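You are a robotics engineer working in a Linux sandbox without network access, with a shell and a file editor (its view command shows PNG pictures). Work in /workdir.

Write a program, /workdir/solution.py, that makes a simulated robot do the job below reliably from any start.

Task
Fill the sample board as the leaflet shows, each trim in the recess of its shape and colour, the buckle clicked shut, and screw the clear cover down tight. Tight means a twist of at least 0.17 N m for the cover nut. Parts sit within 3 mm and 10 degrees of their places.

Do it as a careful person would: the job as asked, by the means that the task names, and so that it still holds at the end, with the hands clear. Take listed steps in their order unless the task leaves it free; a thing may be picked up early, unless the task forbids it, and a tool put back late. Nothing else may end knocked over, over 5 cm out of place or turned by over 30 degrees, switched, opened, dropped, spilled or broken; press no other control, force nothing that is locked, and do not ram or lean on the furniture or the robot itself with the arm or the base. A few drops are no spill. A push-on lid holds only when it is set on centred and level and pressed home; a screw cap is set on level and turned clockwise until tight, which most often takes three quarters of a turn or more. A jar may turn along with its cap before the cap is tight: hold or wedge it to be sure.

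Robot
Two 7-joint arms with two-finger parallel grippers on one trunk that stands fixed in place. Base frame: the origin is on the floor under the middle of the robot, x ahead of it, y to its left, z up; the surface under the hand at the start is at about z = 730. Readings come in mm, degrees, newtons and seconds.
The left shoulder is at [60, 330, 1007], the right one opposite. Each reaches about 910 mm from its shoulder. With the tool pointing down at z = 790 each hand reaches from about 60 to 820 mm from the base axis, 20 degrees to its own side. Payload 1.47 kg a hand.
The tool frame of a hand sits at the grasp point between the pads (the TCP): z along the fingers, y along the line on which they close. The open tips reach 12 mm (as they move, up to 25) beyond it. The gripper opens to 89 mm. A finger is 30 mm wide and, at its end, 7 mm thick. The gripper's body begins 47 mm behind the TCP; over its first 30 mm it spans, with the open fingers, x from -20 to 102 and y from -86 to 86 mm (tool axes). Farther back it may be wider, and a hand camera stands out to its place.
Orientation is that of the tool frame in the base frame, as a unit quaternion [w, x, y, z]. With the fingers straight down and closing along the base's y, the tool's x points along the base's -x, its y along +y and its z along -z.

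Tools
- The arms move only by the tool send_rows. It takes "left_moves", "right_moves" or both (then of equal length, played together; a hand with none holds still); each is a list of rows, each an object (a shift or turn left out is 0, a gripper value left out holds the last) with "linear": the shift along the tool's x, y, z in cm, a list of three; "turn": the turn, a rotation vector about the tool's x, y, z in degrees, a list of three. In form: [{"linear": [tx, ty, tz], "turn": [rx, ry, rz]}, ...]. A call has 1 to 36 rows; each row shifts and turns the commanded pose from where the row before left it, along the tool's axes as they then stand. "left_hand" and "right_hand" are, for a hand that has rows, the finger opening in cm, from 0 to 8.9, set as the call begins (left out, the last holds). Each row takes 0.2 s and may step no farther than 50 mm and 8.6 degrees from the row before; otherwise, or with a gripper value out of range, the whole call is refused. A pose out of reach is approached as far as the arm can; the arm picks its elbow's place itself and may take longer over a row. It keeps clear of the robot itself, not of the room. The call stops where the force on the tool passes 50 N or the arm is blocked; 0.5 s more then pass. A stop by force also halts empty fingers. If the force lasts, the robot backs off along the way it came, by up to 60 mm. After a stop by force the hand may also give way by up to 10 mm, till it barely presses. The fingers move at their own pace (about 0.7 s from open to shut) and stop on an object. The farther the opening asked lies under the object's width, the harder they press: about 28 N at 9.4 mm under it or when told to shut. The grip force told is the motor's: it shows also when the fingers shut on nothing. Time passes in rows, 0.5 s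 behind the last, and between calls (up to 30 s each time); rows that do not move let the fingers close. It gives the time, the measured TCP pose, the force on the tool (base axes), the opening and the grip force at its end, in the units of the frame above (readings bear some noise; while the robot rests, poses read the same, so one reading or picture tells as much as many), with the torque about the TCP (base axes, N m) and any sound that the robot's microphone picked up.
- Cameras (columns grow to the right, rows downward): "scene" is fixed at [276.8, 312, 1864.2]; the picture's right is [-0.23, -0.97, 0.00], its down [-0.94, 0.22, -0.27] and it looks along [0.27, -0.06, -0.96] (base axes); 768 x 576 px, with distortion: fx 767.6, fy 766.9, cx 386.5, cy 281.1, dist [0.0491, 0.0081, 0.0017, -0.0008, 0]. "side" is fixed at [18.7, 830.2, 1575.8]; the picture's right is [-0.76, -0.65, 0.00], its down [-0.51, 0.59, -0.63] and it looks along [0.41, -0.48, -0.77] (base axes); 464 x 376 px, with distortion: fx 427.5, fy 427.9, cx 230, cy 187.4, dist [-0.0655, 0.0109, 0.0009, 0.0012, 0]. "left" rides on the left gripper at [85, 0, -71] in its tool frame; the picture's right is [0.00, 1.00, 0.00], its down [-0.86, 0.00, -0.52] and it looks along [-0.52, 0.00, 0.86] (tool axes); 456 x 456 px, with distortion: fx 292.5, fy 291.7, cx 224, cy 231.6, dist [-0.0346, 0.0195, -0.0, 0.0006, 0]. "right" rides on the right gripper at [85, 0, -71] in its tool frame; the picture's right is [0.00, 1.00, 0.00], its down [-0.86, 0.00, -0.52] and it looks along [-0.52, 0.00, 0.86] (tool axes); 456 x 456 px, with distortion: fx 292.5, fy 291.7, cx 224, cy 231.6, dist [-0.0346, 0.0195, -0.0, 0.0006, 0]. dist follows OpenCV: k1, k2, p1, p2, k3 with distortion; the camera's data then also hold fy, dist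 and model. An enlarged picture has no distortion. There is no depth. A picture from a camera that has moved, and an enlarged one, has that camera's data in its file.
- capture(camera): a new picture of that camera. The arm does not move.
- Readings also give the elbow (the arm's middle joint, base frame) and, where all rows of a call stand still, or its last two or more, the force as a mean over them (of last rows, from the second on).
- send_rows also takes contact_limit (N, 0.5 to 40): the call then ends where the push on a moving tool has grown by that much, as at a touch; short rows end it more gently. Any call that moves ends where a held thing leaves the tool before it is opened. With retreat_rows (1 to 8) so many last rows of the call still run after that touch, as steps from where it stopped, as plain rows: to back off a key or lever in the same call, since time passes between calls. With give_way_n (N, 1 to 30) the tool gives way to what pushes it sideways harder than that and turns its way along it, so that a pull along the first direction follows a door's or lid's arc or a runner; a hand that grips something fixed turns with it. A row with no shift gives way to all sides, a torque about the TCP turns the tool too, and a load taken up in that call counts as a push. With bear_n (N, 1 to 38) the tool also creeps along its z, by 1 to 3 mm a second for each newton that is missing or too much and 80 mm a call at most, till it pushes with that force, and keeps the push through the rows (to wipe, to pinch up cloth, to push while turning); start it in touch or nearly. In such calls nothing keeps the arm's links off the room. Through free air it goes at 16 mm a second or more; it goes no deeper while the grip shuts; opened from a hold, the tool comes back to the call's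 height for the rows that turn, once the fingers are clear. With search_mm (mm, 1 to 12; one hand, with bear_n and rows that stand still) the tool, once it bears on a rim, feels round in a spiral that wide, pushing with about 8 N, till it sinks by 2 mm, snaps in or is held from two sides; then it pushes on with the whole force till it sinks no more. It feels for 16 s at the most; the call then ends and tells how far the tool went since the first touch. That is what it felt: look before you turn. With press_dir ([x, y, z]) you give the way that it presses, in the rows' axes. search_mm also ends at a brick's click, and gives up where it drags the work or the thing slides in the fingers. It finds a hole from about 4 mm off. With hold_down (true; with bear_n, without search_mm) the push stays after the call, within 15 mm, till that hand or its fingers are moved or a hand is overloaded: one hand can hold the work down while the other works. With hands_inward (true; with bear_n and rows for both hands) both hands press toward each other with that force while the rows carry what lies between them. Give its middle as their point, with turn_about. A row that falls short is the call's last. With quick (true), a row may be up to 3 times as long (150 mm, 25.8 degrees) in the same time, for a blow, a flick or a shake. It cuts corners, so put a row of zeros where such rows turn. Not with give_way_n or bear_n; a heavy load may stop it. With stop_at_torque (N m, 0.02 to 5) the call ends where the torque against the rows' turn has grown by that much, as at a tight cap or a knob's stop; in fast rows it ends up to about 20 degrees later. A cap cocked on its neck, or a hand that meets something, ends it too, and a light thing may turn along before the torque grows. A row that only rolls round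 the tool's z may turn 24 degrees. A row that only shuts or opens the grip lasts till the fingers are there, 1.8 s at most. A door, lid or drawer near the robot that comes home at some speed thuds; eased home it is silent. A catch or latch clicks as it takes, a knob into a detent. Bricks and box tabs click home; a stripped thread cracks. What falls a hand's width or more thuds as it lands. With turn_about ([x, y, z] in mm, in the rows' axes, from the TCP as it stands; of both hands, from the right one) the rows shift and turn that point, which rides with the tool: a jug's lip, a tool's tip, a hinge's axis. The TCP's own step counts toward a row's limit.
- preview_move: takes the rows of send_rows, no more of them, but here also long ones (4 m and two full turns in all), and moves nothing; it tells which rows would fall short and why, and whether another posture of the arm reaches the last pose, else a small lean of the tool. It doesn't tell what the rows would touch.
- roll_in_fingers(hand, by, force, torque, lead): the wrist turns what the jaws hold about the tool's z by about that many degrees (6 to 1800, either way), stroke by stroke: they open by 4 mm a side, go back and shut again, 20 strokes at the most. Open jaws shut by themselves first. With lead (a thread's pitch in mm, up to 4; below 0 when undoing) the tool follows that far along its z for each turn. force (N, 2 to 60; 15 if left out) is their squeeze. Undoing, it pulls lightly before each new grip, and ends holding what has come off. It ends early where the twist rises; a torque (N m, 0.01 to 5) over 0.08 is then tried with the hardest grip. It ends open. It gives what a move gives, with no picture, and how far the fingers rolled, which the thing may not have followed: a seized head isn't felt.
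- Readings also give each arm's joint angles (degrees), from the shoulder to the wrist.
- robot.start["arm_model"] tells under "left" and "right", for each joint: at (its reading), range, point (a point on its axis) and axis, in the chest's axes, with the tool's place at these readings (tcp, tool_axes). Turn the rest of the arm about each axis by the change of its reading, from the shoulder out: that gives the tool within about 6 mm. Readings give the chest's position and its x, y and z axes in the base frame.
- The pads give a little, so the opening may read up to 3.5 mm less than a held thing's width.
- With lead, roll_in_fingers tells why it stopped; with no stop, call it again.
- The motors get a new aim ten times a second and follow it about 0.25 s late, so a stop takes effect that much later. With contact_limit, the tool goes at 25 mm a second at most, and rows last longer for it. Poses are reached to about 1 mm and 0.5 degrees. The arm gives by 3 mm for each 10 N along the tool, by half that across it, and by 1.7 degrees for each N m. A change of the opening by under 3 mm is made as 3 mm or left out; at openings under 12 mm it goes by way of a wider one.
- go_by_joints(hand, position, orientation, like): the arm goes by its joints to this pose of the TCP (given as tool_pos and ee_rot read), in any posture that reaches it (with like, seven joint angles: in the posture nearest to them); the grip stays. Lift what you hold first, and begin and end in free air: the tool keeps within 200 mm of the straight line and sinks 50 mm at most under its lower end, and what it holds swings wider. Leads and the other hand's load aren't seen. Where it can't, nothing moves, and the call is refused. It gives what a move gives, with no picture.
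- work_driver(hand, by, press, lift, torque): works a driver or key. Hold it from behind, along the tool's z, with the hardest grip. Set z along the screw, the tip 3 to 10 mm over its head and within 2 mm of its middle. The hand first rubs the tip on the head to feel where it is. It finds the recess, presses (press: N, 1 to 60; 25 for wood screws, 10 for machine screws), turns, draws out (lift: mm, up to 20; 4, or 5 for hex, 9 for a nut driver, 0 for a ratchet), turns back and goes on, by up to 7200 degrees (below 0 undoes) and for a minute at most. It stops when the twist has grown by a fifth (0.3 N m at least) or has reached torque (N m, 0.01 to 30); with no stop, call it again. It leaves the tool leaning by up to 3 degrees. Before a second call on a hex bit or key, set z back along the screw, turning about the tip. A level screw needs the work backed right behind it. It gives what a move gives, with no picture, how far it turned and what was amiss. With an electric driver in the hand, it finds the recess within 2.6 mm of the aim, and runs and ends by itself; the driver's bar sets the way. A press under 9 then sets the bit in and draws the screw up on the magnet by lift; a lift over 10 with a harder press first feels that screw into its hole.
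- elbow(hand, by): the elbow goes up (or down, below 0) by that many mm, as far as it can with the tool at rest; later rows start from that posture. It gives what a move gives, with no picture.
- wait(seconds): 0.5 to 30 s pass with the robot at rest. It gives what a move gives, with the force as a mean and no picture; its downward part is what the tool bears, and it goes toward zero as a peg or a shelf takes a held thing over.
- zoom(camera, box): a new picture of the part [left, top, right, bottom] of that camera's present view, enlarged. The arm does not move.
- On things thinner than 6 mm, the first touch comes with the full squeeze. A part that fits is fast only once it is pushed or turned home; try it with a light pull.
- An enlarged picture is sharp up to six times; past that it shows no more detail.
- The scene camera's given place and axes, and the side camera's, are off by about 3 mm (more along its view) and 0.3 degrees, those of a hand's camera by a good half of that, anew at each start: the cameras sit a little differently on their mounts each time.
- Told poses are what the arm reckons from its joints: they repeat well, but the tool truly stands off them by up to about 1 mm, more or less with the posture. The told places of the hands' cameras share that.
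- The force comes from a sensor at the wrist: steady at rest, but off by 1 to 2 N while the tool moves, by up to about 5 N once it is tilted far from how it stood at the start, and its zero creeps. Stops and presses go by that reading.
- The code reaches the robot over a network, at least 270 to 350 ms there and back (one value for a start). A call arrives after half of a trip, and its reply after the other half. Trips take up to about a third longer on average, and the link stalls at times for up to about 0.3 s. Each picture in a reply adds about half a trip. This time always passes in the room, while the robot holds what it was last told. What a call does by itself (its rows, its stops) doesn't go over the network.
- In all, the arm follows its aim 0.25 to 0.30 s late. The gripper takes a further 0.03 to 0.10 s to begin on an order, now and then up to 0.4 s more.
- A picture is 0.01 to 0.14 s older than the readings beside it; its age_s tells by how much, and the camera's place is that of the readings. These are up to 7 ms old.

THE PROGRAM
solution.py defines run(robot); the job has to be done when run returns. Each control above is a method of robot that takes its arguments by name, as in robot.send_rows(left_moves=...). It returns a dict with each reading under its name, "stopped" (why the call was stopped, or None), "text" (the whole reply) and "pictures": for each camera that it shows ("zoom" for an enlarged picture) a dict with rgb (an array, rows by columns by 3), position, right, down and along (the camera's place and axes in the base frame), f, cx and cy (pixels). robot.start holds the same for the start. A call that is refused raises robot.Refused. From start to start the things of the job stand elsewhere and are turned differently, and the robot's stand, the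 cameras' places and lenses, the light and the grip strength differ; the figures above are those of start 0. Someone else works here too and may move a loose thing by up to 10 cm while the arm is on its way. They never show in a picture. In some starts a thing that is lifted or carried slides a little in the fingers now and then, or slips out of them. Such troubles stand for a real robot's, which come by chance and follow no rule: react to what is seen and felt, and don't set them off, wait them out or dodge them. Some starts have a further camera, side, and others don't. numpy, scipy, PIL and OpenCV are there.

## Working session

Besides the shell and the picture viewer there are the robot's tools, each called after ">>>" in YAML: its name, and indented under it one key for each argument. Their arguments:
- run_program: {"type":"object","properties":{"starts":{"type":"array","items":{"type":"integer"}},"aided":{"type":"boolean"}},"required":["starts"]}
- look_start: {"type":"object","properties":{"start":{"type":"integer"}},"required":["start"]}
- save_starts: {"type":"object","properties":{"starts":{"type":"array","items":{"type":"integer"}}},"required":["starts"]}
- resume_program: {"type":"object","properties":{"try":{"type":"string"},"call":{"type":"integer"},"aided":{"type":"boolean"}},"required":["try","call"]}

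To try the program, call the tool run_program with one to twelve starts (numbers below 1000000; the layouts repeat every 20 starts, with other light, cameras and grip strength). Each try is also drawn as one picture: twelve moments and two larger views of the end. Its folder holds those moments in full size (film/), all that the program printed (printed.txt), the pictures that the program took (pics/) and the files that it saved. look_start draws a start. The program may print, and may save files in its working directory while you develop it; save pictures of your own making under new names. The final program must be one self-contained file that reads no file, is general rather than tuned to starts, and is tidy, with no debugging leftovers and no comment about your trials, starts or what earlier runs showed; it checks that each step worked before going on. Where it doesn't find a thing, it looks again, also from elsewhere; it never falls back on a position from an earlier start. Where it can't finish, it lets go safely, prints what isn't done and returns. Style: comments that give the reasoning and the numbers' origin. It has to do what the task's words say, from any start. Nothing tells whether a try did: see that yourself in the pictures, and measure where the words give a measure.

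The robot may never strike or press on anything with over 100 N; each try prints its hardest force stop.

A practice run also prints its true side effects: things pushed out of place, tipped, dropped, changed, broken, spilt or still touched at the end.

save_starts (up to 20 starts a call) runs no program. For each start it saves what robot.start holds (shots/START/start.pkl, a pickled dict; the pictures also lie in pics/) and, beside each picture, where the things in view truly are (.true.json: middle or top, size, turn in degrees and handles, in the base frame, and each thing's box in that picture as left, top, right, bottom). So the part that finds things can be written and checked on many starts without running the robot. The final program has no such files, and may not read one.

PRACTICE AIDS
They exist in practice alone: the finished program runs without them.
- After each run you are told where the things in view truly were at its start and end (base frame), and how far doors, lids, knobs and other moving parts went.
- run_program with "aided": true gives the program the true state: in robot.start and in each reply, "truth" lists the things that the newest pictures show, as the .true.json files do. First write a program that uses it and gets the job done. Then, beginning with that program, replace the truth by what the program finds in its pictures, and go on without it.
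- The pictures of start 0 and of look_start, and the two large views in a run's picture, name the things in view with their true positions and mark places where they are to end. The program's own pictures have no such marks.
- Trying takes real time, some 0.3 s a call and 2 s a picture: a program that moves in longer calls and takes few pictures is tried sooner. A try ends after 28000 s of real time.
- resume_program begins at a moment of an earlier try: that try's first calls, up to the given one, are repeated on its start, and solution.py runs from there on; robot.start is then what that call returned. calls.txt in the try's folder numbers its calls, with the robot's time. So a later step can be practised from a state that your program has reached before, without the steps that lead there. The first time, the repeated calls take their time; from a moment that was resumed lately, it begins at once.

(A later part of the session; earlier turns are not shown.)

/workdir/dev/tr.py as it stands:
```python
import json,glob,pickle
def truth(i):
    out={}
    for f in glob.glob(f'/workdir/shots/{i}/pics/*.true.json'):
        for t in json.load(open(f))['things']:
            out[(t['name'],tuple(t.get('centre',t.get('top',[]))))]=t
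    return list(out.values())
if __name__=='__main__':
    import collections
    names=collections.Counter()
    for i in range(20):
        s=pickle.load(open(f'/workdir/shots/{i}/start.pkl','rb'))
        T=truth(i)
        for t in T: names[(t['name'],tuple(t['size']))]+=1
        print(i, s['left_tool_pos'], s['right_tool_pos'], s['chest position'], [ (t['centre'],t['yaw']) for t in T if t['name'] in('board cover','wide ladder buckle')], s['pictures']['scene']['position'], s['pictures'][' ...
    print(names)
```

```bash
cd /workdir; cat > dev/lib0.py <<'E'
import numpy as np, cv2, pickle, time
from scipy.spatial.transform import Rotation as Rot
def quat2R(q): return Rot.from_quat([q[1],q[2],q[3],q[0]]).as_matrix()
def R2quat(R):
    q=Rot.from_matrix(R).as_quat(); return [float(q[3]),float(q[0]),float(q[1]),float(q[2])]
def Rz(a): return Rot.from_euler('z',a,degrees=True).as_matrix()
def Ry(a): return Rot.from_euler('y',a,degrees=True).as_matrix()
def Rx(a): return Rot.from_euler('x',a,degrees=True).as_matrix()
DOWN=np.diag([-1.,1,-1])
def down(yaw=0,pitch=0): return Rz(yaw)@DOWN@Ry(pitch)
class B:
    def __init__(s,robot):
        s.r=robot; s.last=robot.start; s.n=0
    def pose(s,h): return np.array(s.last[h+'_tool_pos'],float), quat2R(s.last[h+'_ee_rot'])
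    def move(s,h,p,R=None,grip=None,step=40,astep=8,**kw):
        p0,R0=s.pose(h); p=np.array(p,float)
        if R is None: R=R0
        rv=Rot.from_matrix(R0.T@R).as_rotvec()
        n=int(max(1,np.ceil(np.linalg.norm(p-p0)/step),np.ceil(np.degrees(np.linalg.norm(rv))/astep)))
        n=min(n,36)
        rows=[]
        for i in range(n):
            Ri=R0@Rot.from_rotvec(rv*i/n).as_matrix()
            rows.append({'linear':list(map(float,Ri.T@(p-p0)/n/10)),'turn':list(map(float,np.degrees(rv)/n))})
        a={h+'_moves':rows}
        if grip is not None: a[h+'_hand']=grip/10
        s.last=s.r.send_rows(**a,**kw)
        p1,R1=s.pose(h)
        print('move',h,np.round(p,1),'err',np.round(p1-p,1),np.round(np.degrees(Rot.from_matrix(R.T@R1).as_rotvec()),2),s.last['stopped'],s.last['clock'],s.last[h+'_joint angles'],'F',s.last[h+'_wrist_force'],'gap',s.last[h+'_finger_gap'],list(s.last['pictures']))
        return s.last
    def save(s,name,rep):
        pickle.dump(rep,open(name+'.pkl','wb'))
        for k,v in rep['pictures'].items():
            cv2.imwrite(name+'.png',v['rgb'][:,:,::-1])
    def cap(s,cam,name):
        rep=s.r.capture(camera=cam); s.save(name,rep); return rep
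    def zoom(s,cam,box,name):
        rep=s.r.zoom(camera=cam,box=[int(b) for b in box]); s.save(name,rep); return rep
def proj(pic,P):
    d=np.array(P,float)-pic['position']
    z=d@pic['along']
    return np.array([pic['cx']+pic['f']*(d@pic['right'])/z,pic['cy']+pic['f']*(d@pic['down'])/z])
E
cat dev/lib0.py > solution.py; cat >> solution.py <<'E'
def run(robot):
    b=B(robot)
    print(robot.start.get('truth'))
    r=b.move('left',[560,380,960],down(0,-25))
    print(r['text']); print(r.keys())
    r=b.cap('left','l1'); print(r['text']); print(r.keys())
    r=b.zoom('scene',[110,0,450,245],'leaf'); print(r['text']); print({k:(v if k!='rgb' else v.shape) for k,v in r['pictures']['zoom'].items()})
    for i,box in enumerate([[125,55,250,140],[230,35,345,120],[330,10,445,95],[145,110,260,190],[245,90,355,165],[340,70,450,145],[165,160,280,235],[265,145,365,215],[345,125,450,195]]):
        b.zoom('scene',box,'leaf%d'%i)
    b.move('left',[620,290,950],down(0,31))
    r=b.cap('left','board'); print(r.get('truth'))
    r=b.zoom('left',[0,0,456,456],'boardz');print({k:(v if k!='rgb' else v.shape) for k,v in r['pictures']['zoom'].items()})
    b.move('left',[500,290,950],down(0,-31))
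    r=b.cap('left','board2'); print(r.get('truth'))
    b.move('left',[450,450,1000],down(0,0))
    b.move('right',[520,0,850],down(0,0))
    b.cap('right','rack')
    r=b.zoom('right',[80,20,380,320],'rackz');print({k:(v if k!='rgb' else v.shape) for k,v in r['pictures']['zoom'].items()})
    r=b.cap('scene','sc'); print(r.get('truth'))
E
```

```text
(no output)
```

>>> run_program:
  starts: [0]
  aided: true

```text
start 0: the program ran to its end; ended at 24 s after 22 calls; force stops 0; side effects: none; picture: runs/002_start0/film.png
truly, at the start (base frame, mm): sample rope lock middle [346.0, 138.0, 736.0], turned -75.0 degrees; sample rope lock middle [406.0, 9.0, 736.0], turned 149.0 degrees; sample rope lock middle [334.0, 34.0, 736.0], turned -130.0 degrees; sample rope lock middle [524.0, -184.0, 736.0], turned 56.0 degrees; sample rope lock middle [738.0, 49.0, 736.0], turned 119.0 degrees; narrow ladder buckle middle [508.0, -7.0, 753.0], turned -88.0 degrees; medium ladder buckle middle [510.0, -67.0, 753.0], turned -88.0 degrees; wide ladder buckle middle [506.0, 68.0, 753.0], turned -88.0 degrees; narrow strap ring middle [571.0, 79.0, 752.0], turned -88.0 degrees; medium strap ring middle [575.0, -66.0, 752.0], turned -88.0 degrees; wide strap ring middle [573.0, 9.0, 752.0], turned -88.0 degrees; barrel toggle middle [443.0, -93.0, 743.0], turned -92.0 degrees; barrel toggle middle [312.0, 226.0, 743.0], turned 136.0 degrees; barrel toggle middle [367.0, -145.0, 743.0], turned 98.0 degrees; buckle socket middle [396.0, -77.0, 737.0], turned 11.0 degrees; board cover middle [539.0, 604.0, 743.0], turned 3.0 degrees
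truly, at the end (base frame, mm): sample rope lock middle [346.0, 138.0, 736.0], turned -75.0 degrees; sample rope lock middle [406.0, 9.0, 736.0], turned 149.0 degrees; sample rope lock middle [334.0, 34.0, 736.0], turned -130.0 degrees; sample rope lock middle [524.0, -184.0, 736.0], turned 56.0 degrees; sample rope lock middle [738.0, 49.0, 736.0], turned 119.0 degrees; narrow ladder buckle middle [508.0, -7.0, 753.0], turned -88.0 degrees; medium ladder buckle middle [510.0, -67.0, 753.0], turned -88.0 degrees; wide ladder buckle middle [506.0, 68.0, 753.0], turned -88.0 degrees; narrow strap ring middle [571.0, 79.0, 752.0], turned -88.0 degrees; medium strap ring middle [575.0, -66.0, 752.0], turned -88.0 degrees; wide strap ring middle [573.0, 9.0, 752.0], turned -88.0 degrees; barrel toggle middle [443.0, -93.0, 743.0], turned -92.0 degrees; barrel toggle middle [312.0, 226.0, 743.0], turned 136.0 degrees; barrel toggle middle [367.0, -145.0, 743.0], turned 98.0 degrees; buckle socket middle [396.0, -77.0, 737.0], turned 11.0 degrees; board cover middle [539.0, 604.0, 743.0], turned 3.0 degrees
.e-04]), 'down': array([ 8.559e-01, -3.000e-04,  5.171e-01]), 'along': array([ 0.5171, -0.0009, -0.8559]), 'f': 437.1, 'cx': 219.2, 'cy': 322.2, 'age_s': 0.039, 'rgb': (456, 456, 3)}
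[{'name': 'sample rope lock', 'centre': [346.0, 138.0, 736.0], 'size': [42.0, 37.0, 11.0], 'yaw': -75.0, 'tilt': 0, 'foot_top_z': [730.0, 741.0]}, {'name': 'sample rope lock', 'centre': [406.0, 9.0, 736.0], 'size': [42.0, 37.0, 11.0], 'yaw': 149.0, 'tilt': 0, 'foot_top_z': [730.0, 741.0]}, {'name': 'sample rope lock', 'centre': [334.0, 34.0, 736.0], 'size': [42.0, 37.0, 11.0], 'yaw': -130.0, 'tilt': 0, 'foot_top_z': [730.0, 741.0]}, {'name': 'sample rope lock', 'centre': [524.0, -184.0, 736.0], 'size': [42.0, 37.0, 11.0], 'yaw': 56.0, 'tilt': 0, 'foot_top_z': [730.0, 741.0]}, {'name': 'sample rope lock', 'centre': [738.0, 49.0, 736.0], 'size': [42.0, 37.0, 11.0], 'yaw': 119.0, 'tilt': 0, 'foot_top_z': [730.0, 741.0]}, {'name': 'narrow ladder buckle', 'centre': [508.0, -7.0, 753.0], 'size': [28.0, 33.0, 8.0], 'yaw': -88.0, 'tilt': 0, 'foot_top_z': [749.0, 757.0]}, {'name': 'medium ladder buckle', 'centre': [510.0, -67.0, 753.0], 'size': [33.0, 36.0, 8.0], 'yaw': -88.0, 'tilt': 0, 'foot_top_z': [749.0, 757.0]}, {'name': 'wide ladder buckle', 'centre': [506.0, 68.0, 753.0], 'size': [46.0, 43.0, 8.0], 'yaw': -88.0, 'tilt': 0, 'foot_top_z': [749.0, 757.0]}, {'name': 'narrow strap ring', 'centre': [571.0, 79.0, 752.0], 'size': [29.0, 24.0, 6.0], 'yaw': -88.0, 'tilt': 0, 'foot_top_z': [749.0, 755.0]}, {'name': 'medium strap ring', 'centre': [575.0, -66.0, 752.0], 'size': [34.0, 27.0, 6.0], 'yaw': -88.0, 'tilt': 0, 'foot_top_z': [749.0, 755.0]}, {'name': 'wide strap ring', 'centre': [573.0, 9.0, 752.0], 'size': [47.0, 34.0, 6.0], 'yaw': -88.0, 'tilt': 0, 'foot_top_z': [749.0, 755.0]}, {'name': 'barrel toggle', 'centre': [443.0, -93.0, 743.0], 'size': [15.0, 15.0, 26.0], 'yaw': -92.0, 'tilt': 0, 'foot_top_z': [730.0, 756.0]}, {'name': 'barrel toggle', 'centre': [312.0, 226.0, 743.0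], 'size': [15.0, 15.0, 26.0], 'yaw': 136.0, 'tilt': 0, 'foot_top_z': [730.0, 756.0]}, {'name': 'barrel toggle', 'centre': [367.0, -145.0, 743.0], 'size': [15.0, 15.0, 26.0], 'yaw': 98.0, 'tilt': 0, 'foot_top_z': [730.0, 756.0]}, {'name': 'buckle socket', 'centre': [396.0, -77.0, 737.0], 'size': [32.0, 14.0, 40.0], 'yaw': 11.0, 'tilt': 90, 'foot_top_z': [730.0, 744.0]}, {'name': 'board cover', 'centre': [539.0, 604.0, 743.0], 'size': [296.0, 214.0, 25.0], 'yaw': 3.0, 'tilt': 0, 'foot_top_z': [730.0, 755.0]}]
```

```bash
cd /workdir; ls -R runs/002_start0 | head -80; cut -c1-700 runs/002_start0/printed.txt | head -70; cat runs/002_start0/calls.txt | cut -c1-200
```

```text
runs/002_start0:
board.pkl
board.png
board2.pkl
board2.png
boardz.pkl
boardz.png
calls.txt
film
film.png
l1.pkl
l1.png
leaf.pkl
leaf.png
leaf0.pkl
leaf0.png
leaf1.pkl
leaf1.png
leaf2.pkl
leaf2.png
leaf3.pkl
leaf3.png
leaf4.pkl
leaf4.png
leaf5.pkl
leaf5.png
leaf6.pkl
leaf6.png
leaf7.pkl
leaf7.png
leaf8.pkl
leaf8.png
pics
printed.txt
rack.pkl
rack.png
rackz.pkl
rackz.png
sc.pkl
sc.png
solution.py

runs/002_start0/film:
00_0s.png
01_0s.png
02_5s.png
03_5s.png
04_12s.png
05_12s.png
06_19s.png
07_19s.png
08_24s.png
09_24s.png
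10_24s.png
11_24s.png

runs/002_start0/pics:
000_left.json
000_left.png
000_right.json
000_right.png
000_scene.json
000_scene.png
000_side.json
000_side.png
002_left.json
002_left.png
003_zoom.json
003_zoom.png
004_zoom.json
004_zoom.png
005_zoom.json
005_zoom.png
006_zoom.json
006_zoom.png
007_zoom.json
007_zoom.png
009_zoom.json
009_zoom.png
010_zoom.json
[{'name': 'sample rope lock', 'centre': [346.0, 138.0, 736.0], 'size': [42.0, 37.0, 11.0], 'yaw': -75.0, 'tilt': 0, 'foot_top_z': [730.0, 741.0]}, {'name': 'sample rope lock', 'centre': [406.0, 9.0, 736.0], 'size': [42.0, 37.0, 11.0], 'yaw': 149.0, 'tilt': 0, 'foot_top_z': [730.0, 741.0]}, {'name': 'sample rope lock', 'centre': [334.0, 34.0, 736.0], 'size': [42.0, 37.0, 11.0], 'yaw': -130.0, 'tilt': 0, 'foot_top_z': [730.0, 741.0]}, {'name': 'sample rope lock', 'centre': [524.0, -184.0, 736.0], 'size': [42.0, 37.0, 11.0], 'yaw': 56.0, 'tilt': 0, 'foot_top_z': [730.0, 741.0]}, {'name': 'sample rope lock', 'centre': [738.0, 49.0, 736.0], 'size': [42.0, 37.0, 11.0], 'yaw': 119.0, 'tilt': 0, 'fo
move left [560. 380. 960.] err [ 0.  -0.3 -0.2] [0.02 0.18 0.11] None 1.8 [-63.1, -13.2, 56.2, 134.8, 27.0, 30.1, 153.8] F [0.3, 0.4, 0.7] gap 88.7 []
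clock: 1.8
left_tool_pos: [560.0, 379.7, 959.8]
left_ee_rot: [0.215, 0.001, 0.977, 0.0]
left_wrist_force: [0.3, 0.4, 0.7]
left_moment: [-0.06, 0.09, -0.02]
left_finger_gap: 88.7
left_grip_force: 0.1
left_joint angles: [-63.1, -13.2, 56.2, 134.8, 27.0, 30.1, 153.8]
left_elbow: [82.2, 276.0, 1298.9]
right_tool_pos: [389.8, -35.9, 1053.2]
right_ee_rot: [0.0, 0.0, 1.0, 0.0]
right_wrist_force: [-0.2, 0.3, 0.0]
right_moment: [-0.04, -0.03, 0.0]
right_finger_gap: 88.7
right_grip_force: 0.0
right_joint angles: [38.0, -7.3, 3.5, 110.8, 0.5, 76.5, -138.7]
right_elbow: [69.0, -319.1, 1303.8]
left joints allow a turn about the tool's z of: [340.0, -40.0]
chest position: [-0.0, -0.0, 1006.9]
chest axes: [[1.0, 0.0, 0.0], [0.0, 1.0, 0.0], [0.0, 0.0, 1.0]]
dict_keys(['stopped', 'text', 'clock', 'left_tool_pos', 'left_ee_rot', 'left_wrist_force', 'left_moment', 'left_finger_gap', 'left_grip_force', 'left_joint angles', 'left_elbow', 'right_tool_pos', 'right_ee_rot', 'right_wrist_force', 'right_moment', 'right_finger_gap', 'right_grip_force', 'right_joint angles', 'right_elbow', "left joints allow a turn about the tool's z of", 'chest position', 'chest axes', 'truth', 'pictures'])
taken
dict_keys(['stopped', 'text', 'taken', 'truth', 'pictures'])
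2.27 times; it has an f, cx and cy of its own
{'position': array([ 276.8,  312. , 1864.2]), 'right': array([-0.2289, -0.9735,  0.    ]), 'down': array([-0.9359,  0.2201, -0.2749]), 'along': array([ 0.2676, -0.0629, -0.9615]), 'f': 1744.2, 'cx': 623.6, 'cy': 646.9, 'age_s': 0.023, 'rgb': (576, 768, 3)}
move left [620. 290. 950.] err [-2.1  2.8  1.1] [-0.03 -1.71  0.11] None 12.3 [-159.7, -69.9, 97.5, 30.8, 65.8, 132.0, 165.2] F [-0.8, -0.9, -0.2] gap 88.7 []
[{'name': 'sample rope lock', 'centre': [346.0, 138.0, 736.0], 'size': [42.0, 37.0, 11.0], 'yaw': -75.0, 'tilt': 0, 'foot_top_z': [730.0, 741.0]}, {'name': 'sample rope lock', 'centre': [406.0, 9.0, 736.0], 'size': [42.0, 37.0, 11.0], 'yaw': 149.0, 'tilt': 0, 'foot_top_z': [730.0, 741.0]}, {'name': 'sample rope lock', 'centre': [334.0, 34.0, 736.0], 'size': [42.0, 37.0, 11.0], 'yaw': -130.0, 'tilt': 0, 'foot_top_z': [730.0, 741.0]}, {'name': 'sample rope lock', 'centre': [524.0, -184.0, 736.0], 'size': [42.0, 37.0, 11.0], 'yaw': 56.0, 'tilt': 0, 'foot_top_z': [730.0, 741.0]}, {'name': 'sample rope lock', 'centre': [738.0, 49.0, 736.0], 'size': [42.0, 37.0, 11.0], 'yaw': 119.0, 'tilt': 0, 'fo
{'position': array([ 578.6,  293.1, 1053.3]), 'right': array([ 0.0012,  1.    , -0.0023]), 'down': array([ 0.9995, -0.0012,  0.0333]), 'along': array([ 0.0333, -0.0024, -0.9995]), 'f': 287.6, 'cx': 224.2, 'cy': 231.5, 'age_s': 0.042, 'rgb': (456, 456, 3)}
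move left [500. 290. 950.] err [-0.1 -0.4 -0.3] [ 0.   -0.21  0.  ] None 16.0 [-79.3, -86.8, 66.1, 145.9, 91.2, 79.1, 132.0] F [0.7, 0.8, 0.5] gap 88.7 []
[{'name': 'sample rope lock', 'centre': [346.0, 138.0, 736.0], 'size': [42.0, 37.0, 11.0], 'yaw': -75.0, 'tilt': 0, 'foot_top_z': [730.0, 741.0]}, {'name': 'sample rope lock', 'centre': [406.0, 9.0, 736.0], 'size': [42.0, 37.0, 11.0], 'yaw': 149.0, 'tilt': 0, 'foot_top_z': [730.0, 741.0]}, {'name': 'sample rope lock', 'centre': [334.0, 34.0, 736.0], 'size': [42.0, 37.0, 11.0], 'yaw': -130.0, 'tilt': 0, 'foot_top_z': [730.0, 741.0]}, {'name': 'sample rope lock', 'centre': [524.0, -184.0, 736.0], 'size': [42.0, 37.0, 11.0], 'yaw': 56.0, 'tilt': 0, 'foot_top_z': [730.0, 741.0]}, {'name': 'sample rope lock', 'centre': [738.0, 49.0, 736.0], 'size': [42.0, 37.0, 11.0], 'yaw': 119.0, 'tilt': 0, 'fo
move left [ 450.  450. 1000.] err [ 1.  -1.1 -0.8] [ 0.23  0.   -0.34] None 19.3 [-113.6, -64.0, 63.4, 119.9, 54.2, 97.7, 118.2] F [-0.3, 0.1, -0.3] gap 88.7 []
move right [520.   0. 850.] err [ 0.  -0.5  0.8] [0. 0. 0.] None 22.3 [33.7, 25.4, 2.2, 102.9, -1.2, 51.7, -143.6] F [0.0, 0.2, 0.1] gap 88.7 []
{'position': array([ 4.355e+02, -5.000e-01,  9.211e+02]), 'right': array([ 7.e-04,  1.e+00, -6.e-04]), 'down': array([ 8.559e-01, -3.000e-04,  5.171e-01]), 'along': array([ 0.5171, -0.0009, -0.8559]), 'f': 437.1, 'cx': 219.2, 'cy': 322.2, 'age_s': 0.039, 'rgb': (456, 456, 3)}
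[{'name': 'sample rope lock', 'centre': [346.0, 138.0, 736.0], 'size': [42.0, 37.0, 11.0], 'yaw': -75.0, 'tilt': 0, 'foot_top_z': [730.0, 741.0]}, {'name': 'sample rope lock', 'centre': [406.0, 9.0, 736.0], 'size': [42.0, 37.0, 11.0], 'yaw': 149.0, 'tilt': 0, 'foot_top_z': [730.0, 741.0]}, {'name': 'sample rope lock', 'centre': [334.0, 34.0, 736.0], 'size': [42.0, 37.0, 11.0], 'yaw': -130.0, 'tilt': 0, 'foot_top_z': [730.0, 741.0]}, {'name': 'sample rope lock', 'centre': [524.0, -184.0, 736.0], 'size': [42.0, 37.0, 11.0], 'yaw': 56.0, 'tilt': 0, 'foot_top_z': [730.0, 741.0]}, {'name': 'sample rope lock', 'centre': [738.0, 49.0, 736.0], 'size': [42.0, 37.0, 11.0], 'yaw': 119.0, 'tilt': 0, 'fo
1 1.8 s send_rows
2 2.1 s capture
3 2.7 s zoom
4 3.3 s zoom
5 4.0 s zoom
6 4.5 s zoom
7 5.2 s zoom
8 5.8 s zoom
9 6.4 s zoom
10 7.0 s zoom
11 7.6 s zoom
12 8.3 s zoom
13 12.3 s send_rows
14 12.6 s capture
15 13.2 s zoom
16 16.0 s send_rows
17 16.4 s capture
18 19.3 s send_rows
19 22.3 s send_rows
20 22.8 s capture
21 23.4 s zoom
22 23.9 s capture
```

```bash
cd /workdir; cat > dev/mont.py <<'E'
import sys, cv2, numpy as np
def mont(ims,cols,size=None,gamma=0.6,out='/workdir/dev/v.png'):
    o=[]
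    for im in ims:
        if isinstance(im,str): im=cv2.imread(im)
        if im.ndim==2: im=cv2.cvtColor(im,cv2.COLOR_GRAY2BGR)
        if size: im=cv2.resize(im,(size,int(size*im.shape[0]/im.shape[1])),interpolation=cv2.INTER_AREA if size<im.shape[1] else cv2.INTER_CUBIC)
        o.append((255*(im/255.)**gamma).astype(np.uint8))
    h=max(i.shape[0] for i in o); w=max(i.shape[1] for i in o)
    rows=-(-len(o)//cols)
    M=np.zeros((rows*h,cols*w,3),np.uint8)
    for k,i in enumerate(o): M[k//cols*h:k//cols*h+i.shape[0],k%cols*w:k%cols*w+i.shape[1]]=i
    cv2.imwrite(out,M)
if __name__=='__main__':
    mont(sys.argv[3:],int(sys.argv[1]),int(sys.argv[2]) or None)
E
cd runs/002_start0; python3 ../../dev/mont.py 3 600 leaf?.png
```

```text
(no output)
```

View /workdir/dev/v.png

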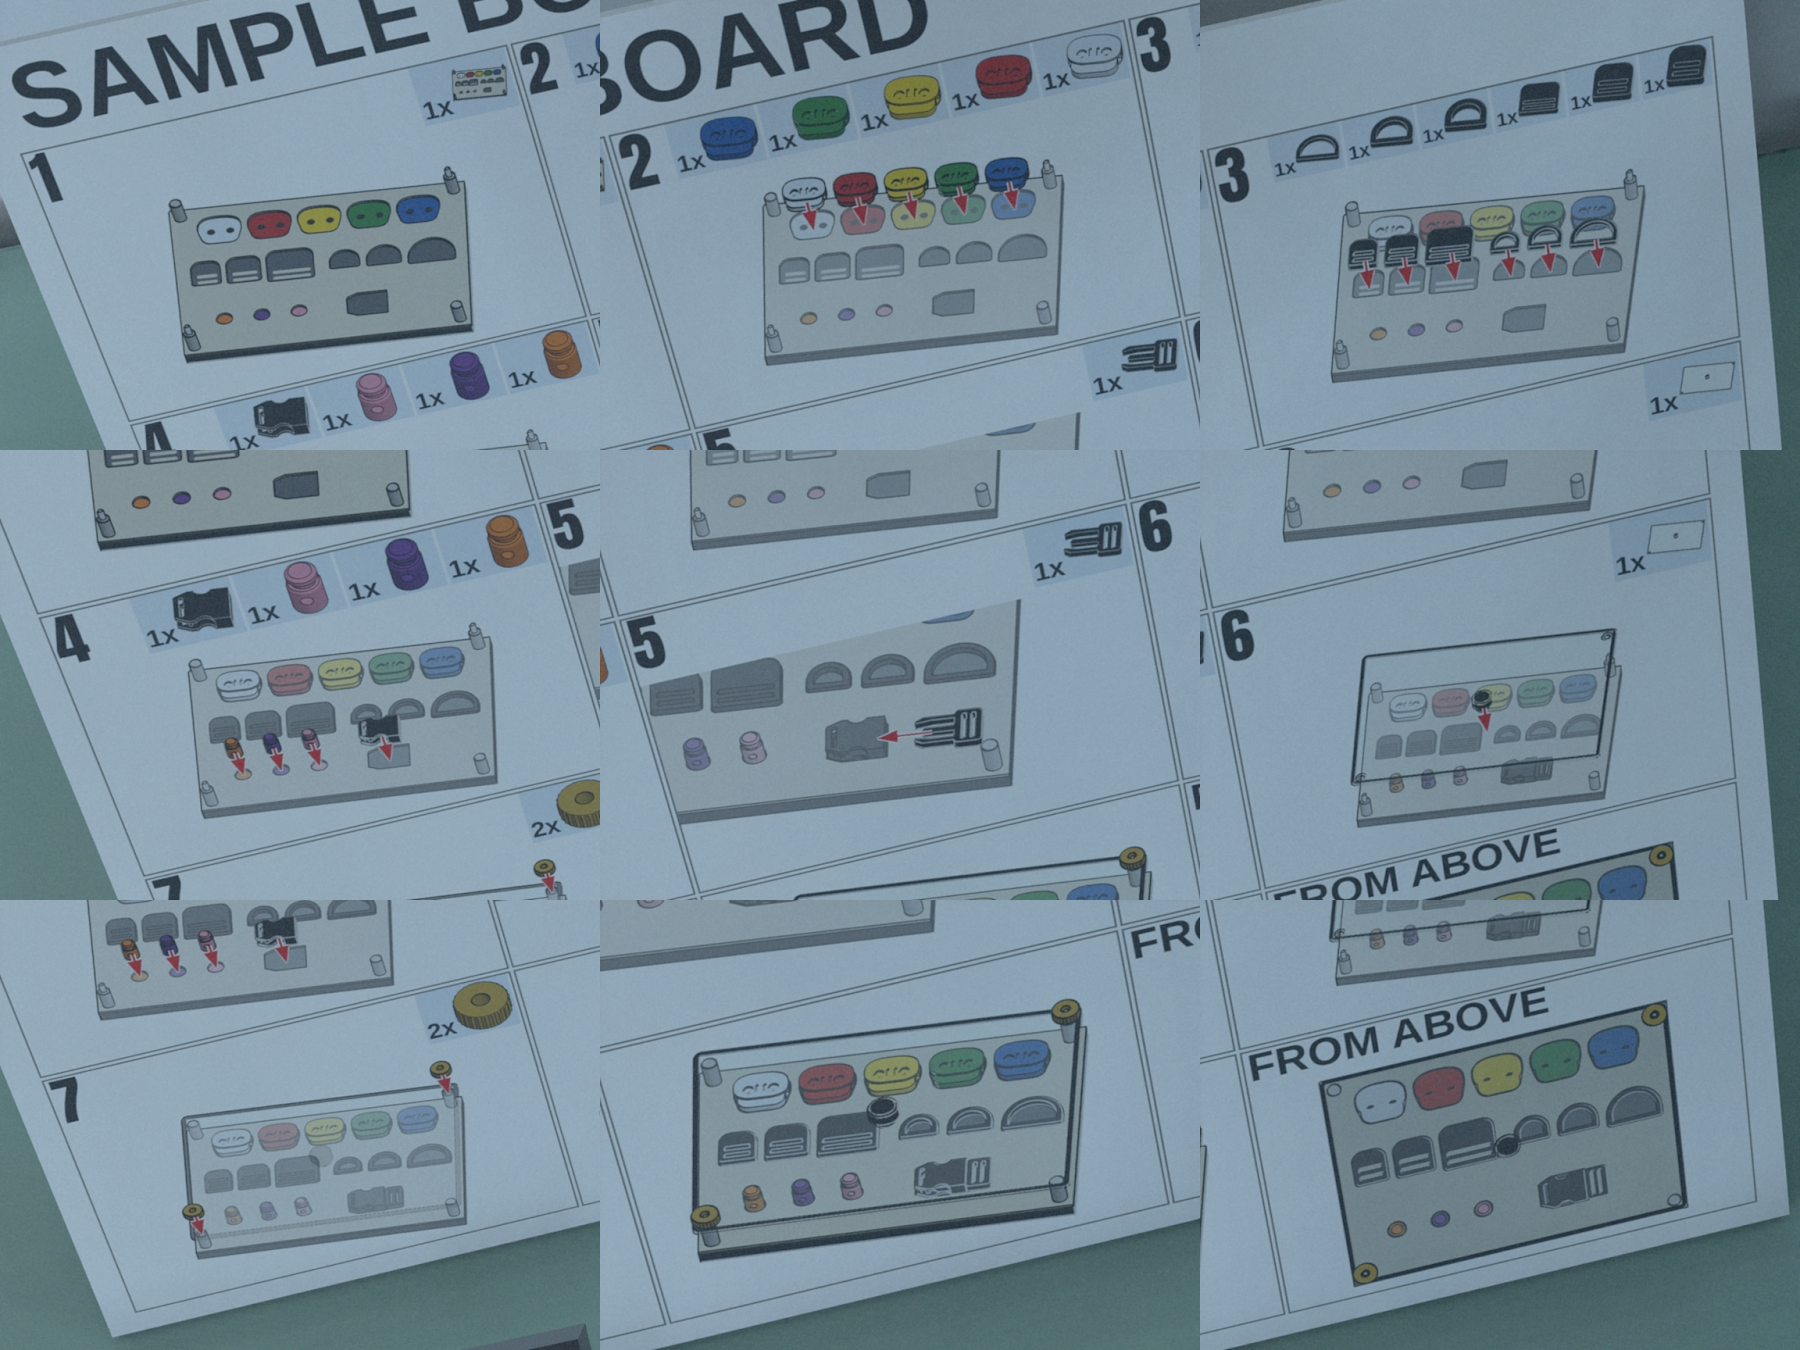

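```bash
cd /workdir/runs/002_start0; python3 ../../dev/mont.py 2 700 board.png board2.png rack.png rackz.png
```

```text
(no output)
```

View /workdir/dev/v.png

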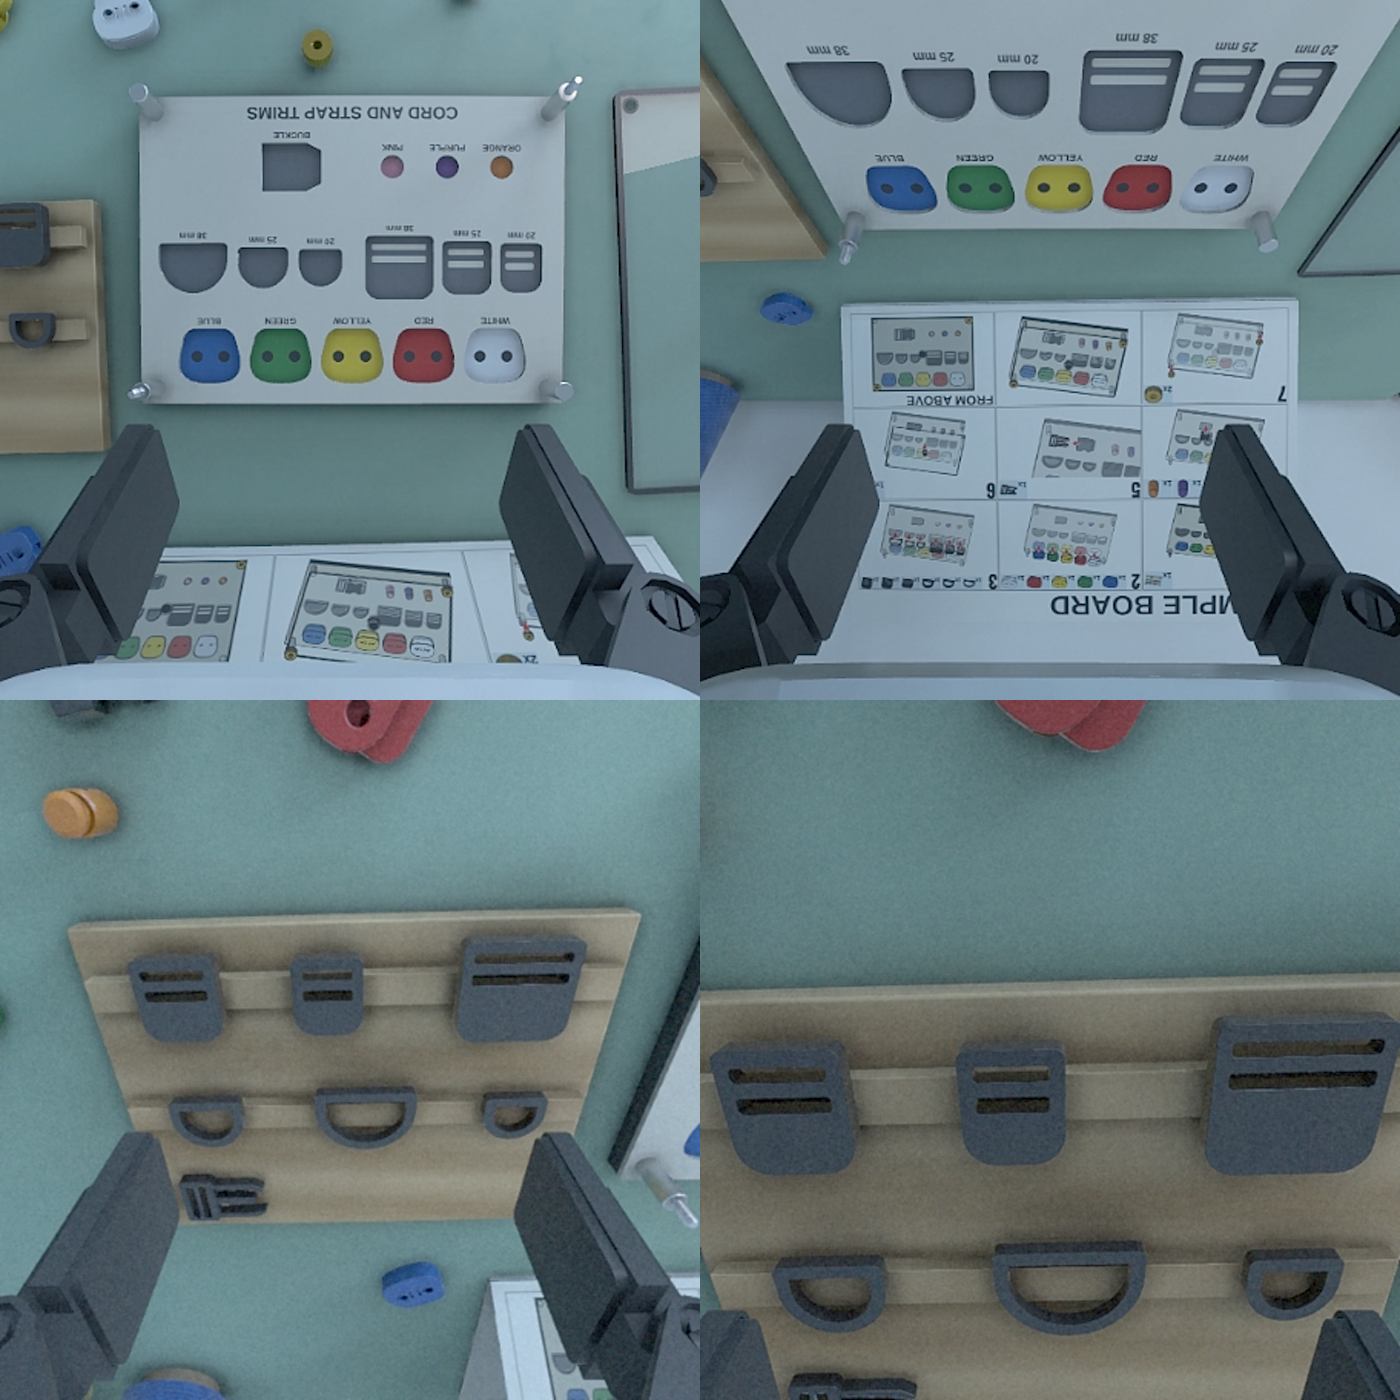

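```bash
cd /workdir; cat >> dev/lib0.py <<'E'
class Kin:
    def __init__(s,start,h):
        m=start['arm_model'][h]; c=np.array(start['chest position'],float)
        s.at=np.array(m['at']); s.range=np.array(m['range']); s.pt=np.array(m['point'])+c
        s.ax=np.array(m['axis']); s.ax/=np.linalg.norm(s.ax,axis=1)[:,None]
        s.tcp=np.array(m['tcp'])+c; s.R=np.array(m['tool_axes']).T
    def fk(s,q):
        R=np.eye(3); t=np.zeros(3); P=[];A=[]
        for i in range(7):
            P.append(R@s.pt[i]+t); A.append(R@s.ax[i])
            Ri=cv2.Rodrigues(s.ax[i]*np.radians(q[i]-s.at[i]))[0]
            t=t+R@(s.pt[i]-Ri@s.pt[i]); R=R@Ri
        return R@s.tcp+t,R@s.R,np.array(P),np.array(A)
E
cat > dev/k.py <<'E'
import sys; sys.path.insert(0,'/workdir/dev')
from lib0 import *
from tr import truth
np.set_printoptions(precision=2,suppress=True,linewidth=200)
for i in (0,):
  s=pickle.load(open(f'/workdir/shots/{i}/start.pkl','rb'))
  for h in ('left','right'):
    k=Kin(s,h); p,R,P,A=k.fk(np.zeros(7)); print(h,p); print(R); print(np.hstack([P,A]))
for i in range(20):
    s=pickle.load(open(f'/workdir/shots/{i}/start.pkl','rb'))
    T=truth(i)
    d=[(t['name'].split()[-1][:4],int(t['centre'][0]),int(t['centre'][1])) for t in T if t['name'] in('sample rope lock','barrel toggle','buckle socket') and np.hypot(t['centre'][0]-60,t['centre'][1]-330)>670]
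    print(i,np.round(s['left_joint angles']).astype(int),d,[ (t['yaw'],t['tilt']) for t in T if t['name']=='buckle socket'])
E
python3 dev/k.py
```

```text
left [ -41.07  329.93 1889.16]
[[-1.  0. -0.]
 [-0. -1. -0.]
 [-0. -0.  1.]]
[[  60.    330.   1006.9     0.      0.     -1.  ]
 [  60.    330.   1006.9     0.      1.      0.  ]
 [  60.04  329.98 1299.91    0.      0.     -1.  ]
 [ 112.48  329.98 1299.85   -0.      1.     -0.  ]
 [  34.86  329.98 1642.32    0.     -0.     -1.  ]
 [  34.86  329.98 1642.32   -0.      1.     -0.  ]
 [ -41.12  329.95 1739.36    0.      0.     -1.  ]]
right [ -40.92 -330.04 1889.14]
[[-1.  0.  0.]
 [-0. -1. -0.]
 [ 0. -0.  1.]]
[[  60.   -330.   1006.9     0.      0.      1.  ]
 [  60.   -330.   1006.9    -0.      1.      0.  ]
 [  60.03 -329.96 1299.9     0.      0.      1.  ]
 [ 112.53 -329.94 1299.9    -0.      1.     -0.  ]
 [  35.07 -330.   1642.34    0.      0.      1.  ]
 [  35.07 -330.   1642.34   -0.      1.      0.  ]
 [ -40.96 -330.03 1739.34    0.     -0.      1.  ]]
0 [-61 -27  50 129  22  70 158] [('lock', 524, -184), ('lock', 738, 49)] [(11.0, 90)]
1 [ -22   14   38  100   -9   69 -162] [('lock', 262, -337)] [(7.0, 90)]
2 [  40  -10  -13  118   -2   72 -151] [('togg', 590, -168)] [(-18.0, 90)]
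3 [  38  -21  -16  126   -6   75 -155] [('lock', 480, -216), ('togg', 613, -92)] [(-14.0, 90)]
4 [  38  -22  -16  125   -6   77 -156] [('lock', 759, -118), ('lock', 540, -222)] [(16.0, 90)]
5 [  47  -10  -18  117   -3   72 -150] [('lock', 347, -328), ('lock', 598, -341), ('togg', 679, -237)] [(1.0, 90)]
6 [  23    4   13  110   -1   66 -143] [('lock', 362, -398), ('lock', 444, -255), ('lock', 523, -359), ('togg', 670, -159)] [(-8.0, 90)]
7 [  40  -14  -14  117   -3   77 -153] [('lock', 623, -250), ('lock', 759, -58), ('togg', 722, -14)] [(-7.0, 90)]
8 [  24    8   15  106   -2   66 -140] [('lock', 415, -304), ('lock', 594, -241), ('lock', 318, -318), ('togg', 604, -137)] [(1.0, 90)]
9 [ -26   21   46   94  -16   71 -158] [('lock', 418, -244), ('togg', 519, -197)] [(-20.0, 90)]
10 [  54  -11  -25  112   -5   79 -149] [('lock', 358, -363), ('lock', 448, -324), ('lock', 665, -94), ('togg', 666, -185), ('togg', 652, -250)] [(-3.0, 90)]
11 [  36   -9    4  110    1   79 -140] [('lock', 313, -336), ('togg', 613, -213), ('togg', 590, -131)] [(-2.0, 90)]
12 [  28   -1    5  110    0   71 -147] [('lock', 367, -294), ('lock', 512, -283), ('togg', 718, -35), ('togg', 700, -164)] [(-14.0, 90)]
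13 [ 103  -44  -83  110  -44   80 -148] [('lock', 673, -75), ('togg', 713, -76)] [(-11.0, 90)]
14 [  35   -9    5  110    1   78 -140] [('lock', 312, -343), ('lock', 472, -311), ('togg', 647, -232), ('togg', 400, -269)] [(2.0, 90)]
15 [  47  -11  -19  113   -4   78 -150] [('lock', 443, -285), ('lock', 804, -116), ('togg', 665, -41), ('togg', 461, -290)] [(18.0, 90)]
16 [  39  -17  -15  122   -4   74 -154] [('lock', 543, -243), ('togg', 596, -171)] [(-12.0, 90)]
17 [  92  -26  -70  123  -26   69 -146] [('lock', 550, -283), ('lock', 405, -286), ('togg', 711, 162)] [(21.0, 90)]
18 [  39  -15  -14  124   -4   71 -154] [] [(7.0, 90)]
19 [  52  -25  -27  120  -11   83 -151] [] [(18.0, 90)]
```

```bash
cd /workdir; cat >> dev/lib0.py <<'E'
    def ik(s,p,R,seed,margin=4):
        q=np.array(seed,float)
        lo,hi=s.range[:,0]+margin,s.range[:,1]-margin
        q=np.clip(q,lo,hi)
        for it in range(60):
            p1,R1,P,A=s.fk(q)
            e=np.r_[p-p1,300*cv2.Rodrigues(R@R1.T)[0].ravel()]
            if np.linalg.norm(e)<0.3: return q
            J=np.vstack([np.cross(A,p1-P).T,300*A.T])
            for k in range(2):
                dq=np.degrees(J.T@np.linalg.solve(J@J.T+100*np.eye(6),e))
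                bad=((q<=lo)&(dq<0))|((q>=hi)&(dq>0))
                if not bad.any(): break
                J[:,bad]=0
            q=np.clip(q+dq*min(1,20/np.abs(dq).max()),lo,hi)
        return None
    def canon(s,p,R):
        p=np.array(p,float); sg=np.sign(s.ax[0][2])
        b=np.degrees(np.arctan2(p[1]-s.pt[0][1],p[0]-s.pt[0][0]))
        yaw=np.degrees(np.arctan2(-R[0,1],R[1,1]))
        return s.ik(p,R,[sg*b,30,0,100,0,70,sg*((b-yaw)%360-180)])
def goj(b,h,p,R):
    k=Kin(b.r.start,h); q=k.canon(p,R)
    if q is None: print('no ik',p); return False
    try:
        b.last=b.r.go_by_joints(hand=h,position=list(map(float,p)),orientation=R2quat(R),like=list(map(float,q)))
    except b.r.Refused as e:
        print('refused',p,e); return False
    p1,R1=b.pose(h)
    print('goj',h,np.round(p,1),'err',np.round(p1-p,1),np.round(np.degrees(Rot.from_matrix(R.T@R1).as_rotvec()),2),b.last['stopped'],b.last['clock'],np.round(q),b.last[h+'_joint angles'],round(time.time()%10000,1))
    return True
def campose(b,h):
    st=b.r.start; pic=st['pictures'][h]; p0=np.array(st[h+'_tool_pos']); R0=quat2R(st[h+'_ee_rot'])
    p,R=b.pose(h); o=dict(pic); T=R@R0.T
    o['position']=p+T@(pic['position']-p0)
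    for k in('right','down','along'): o[k]=T@pic[k]
    return o
def zoomat(b,cam,P,rad,name):
    c=campose(b,cam) if cam in('left','right') else b.r.start['pictures'][cam]
    H,W=c['rgb'].shape[:2]
    uv=proj(c,P); r=max(38,c['f']*rad/((np.array(P)-c['position'])@c['along']))
    r=min(r,H/2)
    u=np.clip(uv[0],r,W-r); v=np.clip(uv[1],r,H-r)
    return b.zoom(cam,[u-r,v-r,u+r,v+r],name)
E
cat dev/lib0.py > solution.py; cat >> solution.py <<'E'
def run(robot):
    b=B(robot)
    goj(b,'right',[300,-450,1000],down(-60))
    h='left'
    for yaw in (0,90,180,-90):
        R=down(yaw)
        if goj(b,h,np.array([365,10,820]),R):
            zoomat(b,h,[334,34,736],30,f'lock{yaw}')
        if goj(b,h,np.array([410,-80,820]),R):
            zoomat(b,h,[396,-77,737],30,f'sock{yaw}')
            zoomat(b,h,[443,-93,743],20,f'tog{yaw}')
    R=down(0)
    for n,P,r in (('lock',[334,34,736],30),('sock',[396,-77,737],30),('nut',[372,266,735],20),('plug',[632,-62,745],35),('lad',[506,68,753],35),('ring',[573,9,752],35)):
        if goj(b,h,np.array(P)+[85,0,0]-[0,0,P[2]-830] if P[0]<520 else np.array(P)-[85,0,0]-[0,0,P[2]-830],R if P[0]<520 else down(180)):
            zoomat(b,h,P,r*1.3,f'{n}top')
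    for n,P,r in (('lock',[334,34,736],30),('sock',[396,-77,737],30),('nut',[372,266,735],20),('plug',[632,-62,745],35),('tog',[443,-93,743],20)):
      for yaw in (0,-90):
        R=down(yaw,-35)
        if goj(b,h,np.array(P)+Rz(yaw)@[-100,0,70],R):
            zoomat(b,h,P,r*1.2,f'{n}side{yaw}')
E
```

```text
(no output)
```

>>> run_program:
  starts: [0]
  aided: true

```text
start 0: the program ran to its end; ended at 98 s after 52 calls; force stops 0; side effects: none; picture: runs/003_start0/film.png
truly, at the start (base frame, mm): sample rope lock middle [346.0, 138.0, 736.0], turned -75.0 degrees; sample rope lock middle [406.0, 9.0, 736.0], turned 149.0 degrees; sample rope lock middle [334.0, 34.0, 736.0], turned -130.0 degrees; sample rope lock middle [524.0, -184.0, 736.0], turned 56.0 degrees; sample rope lock middle [738.0, 49.0, 736.0], turned 119.0 degrees; narrow ladder buckle middle [508.0, -7.0, 753.0], turned -88.0 degrees; medium ladder buckle middle [510.0, -67.0, 753.0], turned -88.0 degrees; wide ladder buckle middle [506.0, 68.0, 753.0], turned -88.0 degrees; narrow strap ring middle [571.0, 79.0, 752.0], turned -88.0 degrees; medium strap ring middle [575.0, -66.0, 752.0], turned -88.0 degrees; wide strap ring middle [573.0, 9.0, 752.0], turned -88.0 degrees; barrel toggle middle [443.0, -93.0, 743.0], turned -92.0 degrees; barrel toggle middle [312.0, 226.0, 743.0], turned 136.0 degrees; barrel toggle middle [367.0, -145.0, 743.0], turned 98.0 degrees; buckle socket middle [396.0, -77.0, 737.0], turned 11.0 degrees; board cover middle [539.0, 604.0, 743.0], turned 3.0 degrees
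truly, at the end (base frame, mm): sample rope lock middle [346.0, 138.0, 736.0], turned -75.0 degrees; sample rope lock middle [406.0, 9.0, 736.0], turned 149.0 degrees; sample rope lock middle [334.0, 34.0, 736.0], turned -130.0 degrees; sample rope lock middle [524.0, -184.0, 736.0], turned 56.0 degrees; sample rope lock middle [738.0, 49.0, 736.0], turned 119.0 degrees; narrow ladder buckle middle [508.0, -7.0, 753.0], turned -88.0 degrees; medium ladder buckle middle [510.0, -67.0, 753.0], turned -88.0 degrees; wide ladder buckle middle [506.0, 68.0, 753.0], turned -88.0 degrees; narrow strap ring middle [571.0, 79.0, 752.0], turned -88.0 degrees; medium strap ring middle [575.0, -66.0, 752.0], turned -88.0 degrees; wide strap ring middle [573.0, 9.0, 752.0], turned -88.0 degrees; barrel toggle middle [443.0, -93.0, 743.0], turned -92.0 degrees; barrel toggle middle [312.0, 226.0, 743.0], turned 136.0 degrees; barrel toggle middle [367.0, -145.0, 743.0], turned 98.0 degrees; buckle socket middle [396.0, -77.0, 737.0], turned 11.0 degrees; board cover middle [539.0, 604.0, 743.0], turned 3.0 degrees
 [ 0.1  0.3 -0.1] [ 0.23  0.   -0.11] None 37.4 [  40.   11.   -0.  128.   -0.   41. -140.] [37.9, 10.7, 1.5, 128.5, -0.2, 40.6, -140.4] 8669.4
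goj left [481 -77 830] err [-0.2 -0.1 -0.5] [ 0.11  0.11 -0.11] None 39.7 [  44.   31.    0.   98.    0.   51. -136.] [43.7, 30.7, 0.4, 98.4, -0.1, 50.9, -135.8] 8670.9
goj left [457 266 830] err [-0.9  0.6  0.1] [ 0.23 -0.11  0.  ] None 42.2 [   9.    0.   -0.  142.   -0.   38. -171.] [16.4, 0.3, -7.4, 141.9, 0.4, 37.7, -171.2] 8672.2
goj left [547 -62 830] err [ 0.3 -0.4  0.5] [ 0.11 -0.    0.23] None 48.0 [39. 38.  0. 86.  0. 56. 39.] [38.8, 38.2, 0.1, 85.7, -0.2, 56.1, 38.7] 8674.9
goj left [591  68 830] err [-0.1 -0.2 -0.1] [ 0.   -0.23  0.  ] None 53.4 [  26.   32.    0.   96.    0.   52. -154.] [25.0, 31.8, 1.6, 96.6, -1.1, 51.5, -153.0] 8677.4
goj left [488   9 830] err [-0.5 -0.1 -0.2] [ 0.11 -0.   -0.11] None 58.9 [ 37.  22.  -0. 112.   0.  46.  37.] [38.3, 22.1, -1.5, 111.9, 0.6, 46.1, 36.7] 8680.1
goj left [234.  34. 806.] err [-0.2  0.1 -0.1] [ 0.18 -0.06  0.18] None 62.2 [ 73.  -6.   0. 158. -67.  37. -49.] [69.6, -6.0, 3.3, 158.3, -67.2, 36.2, -48.4] 8681.8
goj left [334. 134. 806.] err [0.  0.7 0.2] [-0.08 -0.15  0.02] None 66.6 [ 26.  -8.  -2. 161.  71.  33.  50.] [24.5, -8.5, -1.0, 161.0, 71.8, 33.5, 49.5] 8683.8
goj left [296. -77. 807.] err [0.1 0.  0.2] [-0.11 -0.17  0.03] None 70.8 [ 84.  13. -15. 135. -60.  34. -59.] [80.6, 13.3, -11.3, 134.7, -60.9, 35.1, -58.1] 8685.8
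goj left [396.  23. 807.] err [-0.4  0.1  0.2] [ 0.03 -0.15 -0.18] None 75.1 [ 21.   9.  16. 141.  73.  27.  59.] [22.0, 8.9, 14.3, 141.2, 74.0, 26.8, 59.0] 8687.6
refused [272. 266. 805.] it found no way there; nothing moved
goj left [372. 366. 805.] err [0.9 0.3 0.1] [-0.03 -0.15  0.18] None 78.8 [-26.   1.   1. 149.  40.  54.  34.] [-9.5, 1.1, -15.7, 148.4, 40.2, 54.7, 33.8] 8689.5
goj left [532. -62. 815.] err [-0.3  0.   0. ] [ 0.11  0.09 -0.03] None 83.7 [ 66.  31. -25. 114. -45.  17. -93.] [63.5, 30.3, -22.7, 114.0, -46.9, 17.9, -91.4] 8691.4
goj left [632.  38. 815.] err [-0.4  0.  -0.3] [ 0.   -0.13 -0.26] None 88.7 [ 6. 39. 16. 96. 37. 41. 80.] [5.1, 39.2, 16.7, 95.9, 36.3, 41.0, 80.6] 8693.6
goj left [343. -93. 813.] err [-0.1  0.1 -0.3] [0.03 0.09 0.11] None 93.2 [ 81.  17. -18. 129. -57.  32. -65.] [78.0, 17.2, -14.3, 128.9, -58.4, 32.2, -65.0] 8695.6
goj left [443.   7. 813.] err [-0.5  0.3 -0.2] [-0.2  -0.23 -0.11] None 97.5 [ 15.  15.  19. 133.  64.  27.  66.] [16.0, 15.0, 18.3, 132.7, 64.7, 27.0, 65.5] 8697.4
```

```bash
cd /workdir/runs/003_start0; python3 ../../dev/mont.py 4 400 lock0.png lock90.png lock180.png locktop.png lockside0.png lockside-90.png sock0.png sock90.png sock-90.png socktop.png sockside0.png sockside-90.png; cp ../../dev/v.png ../../dev/v1.png;  python3 ../../dev/mont.py 4 400 tog0.png tog90.png togside0.png togside-90.png nuttop.png nutside-90.png plugtop.png plugside0.png plugside-90.png ladtop.png ringtop.png
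```

```text
(no output)
```

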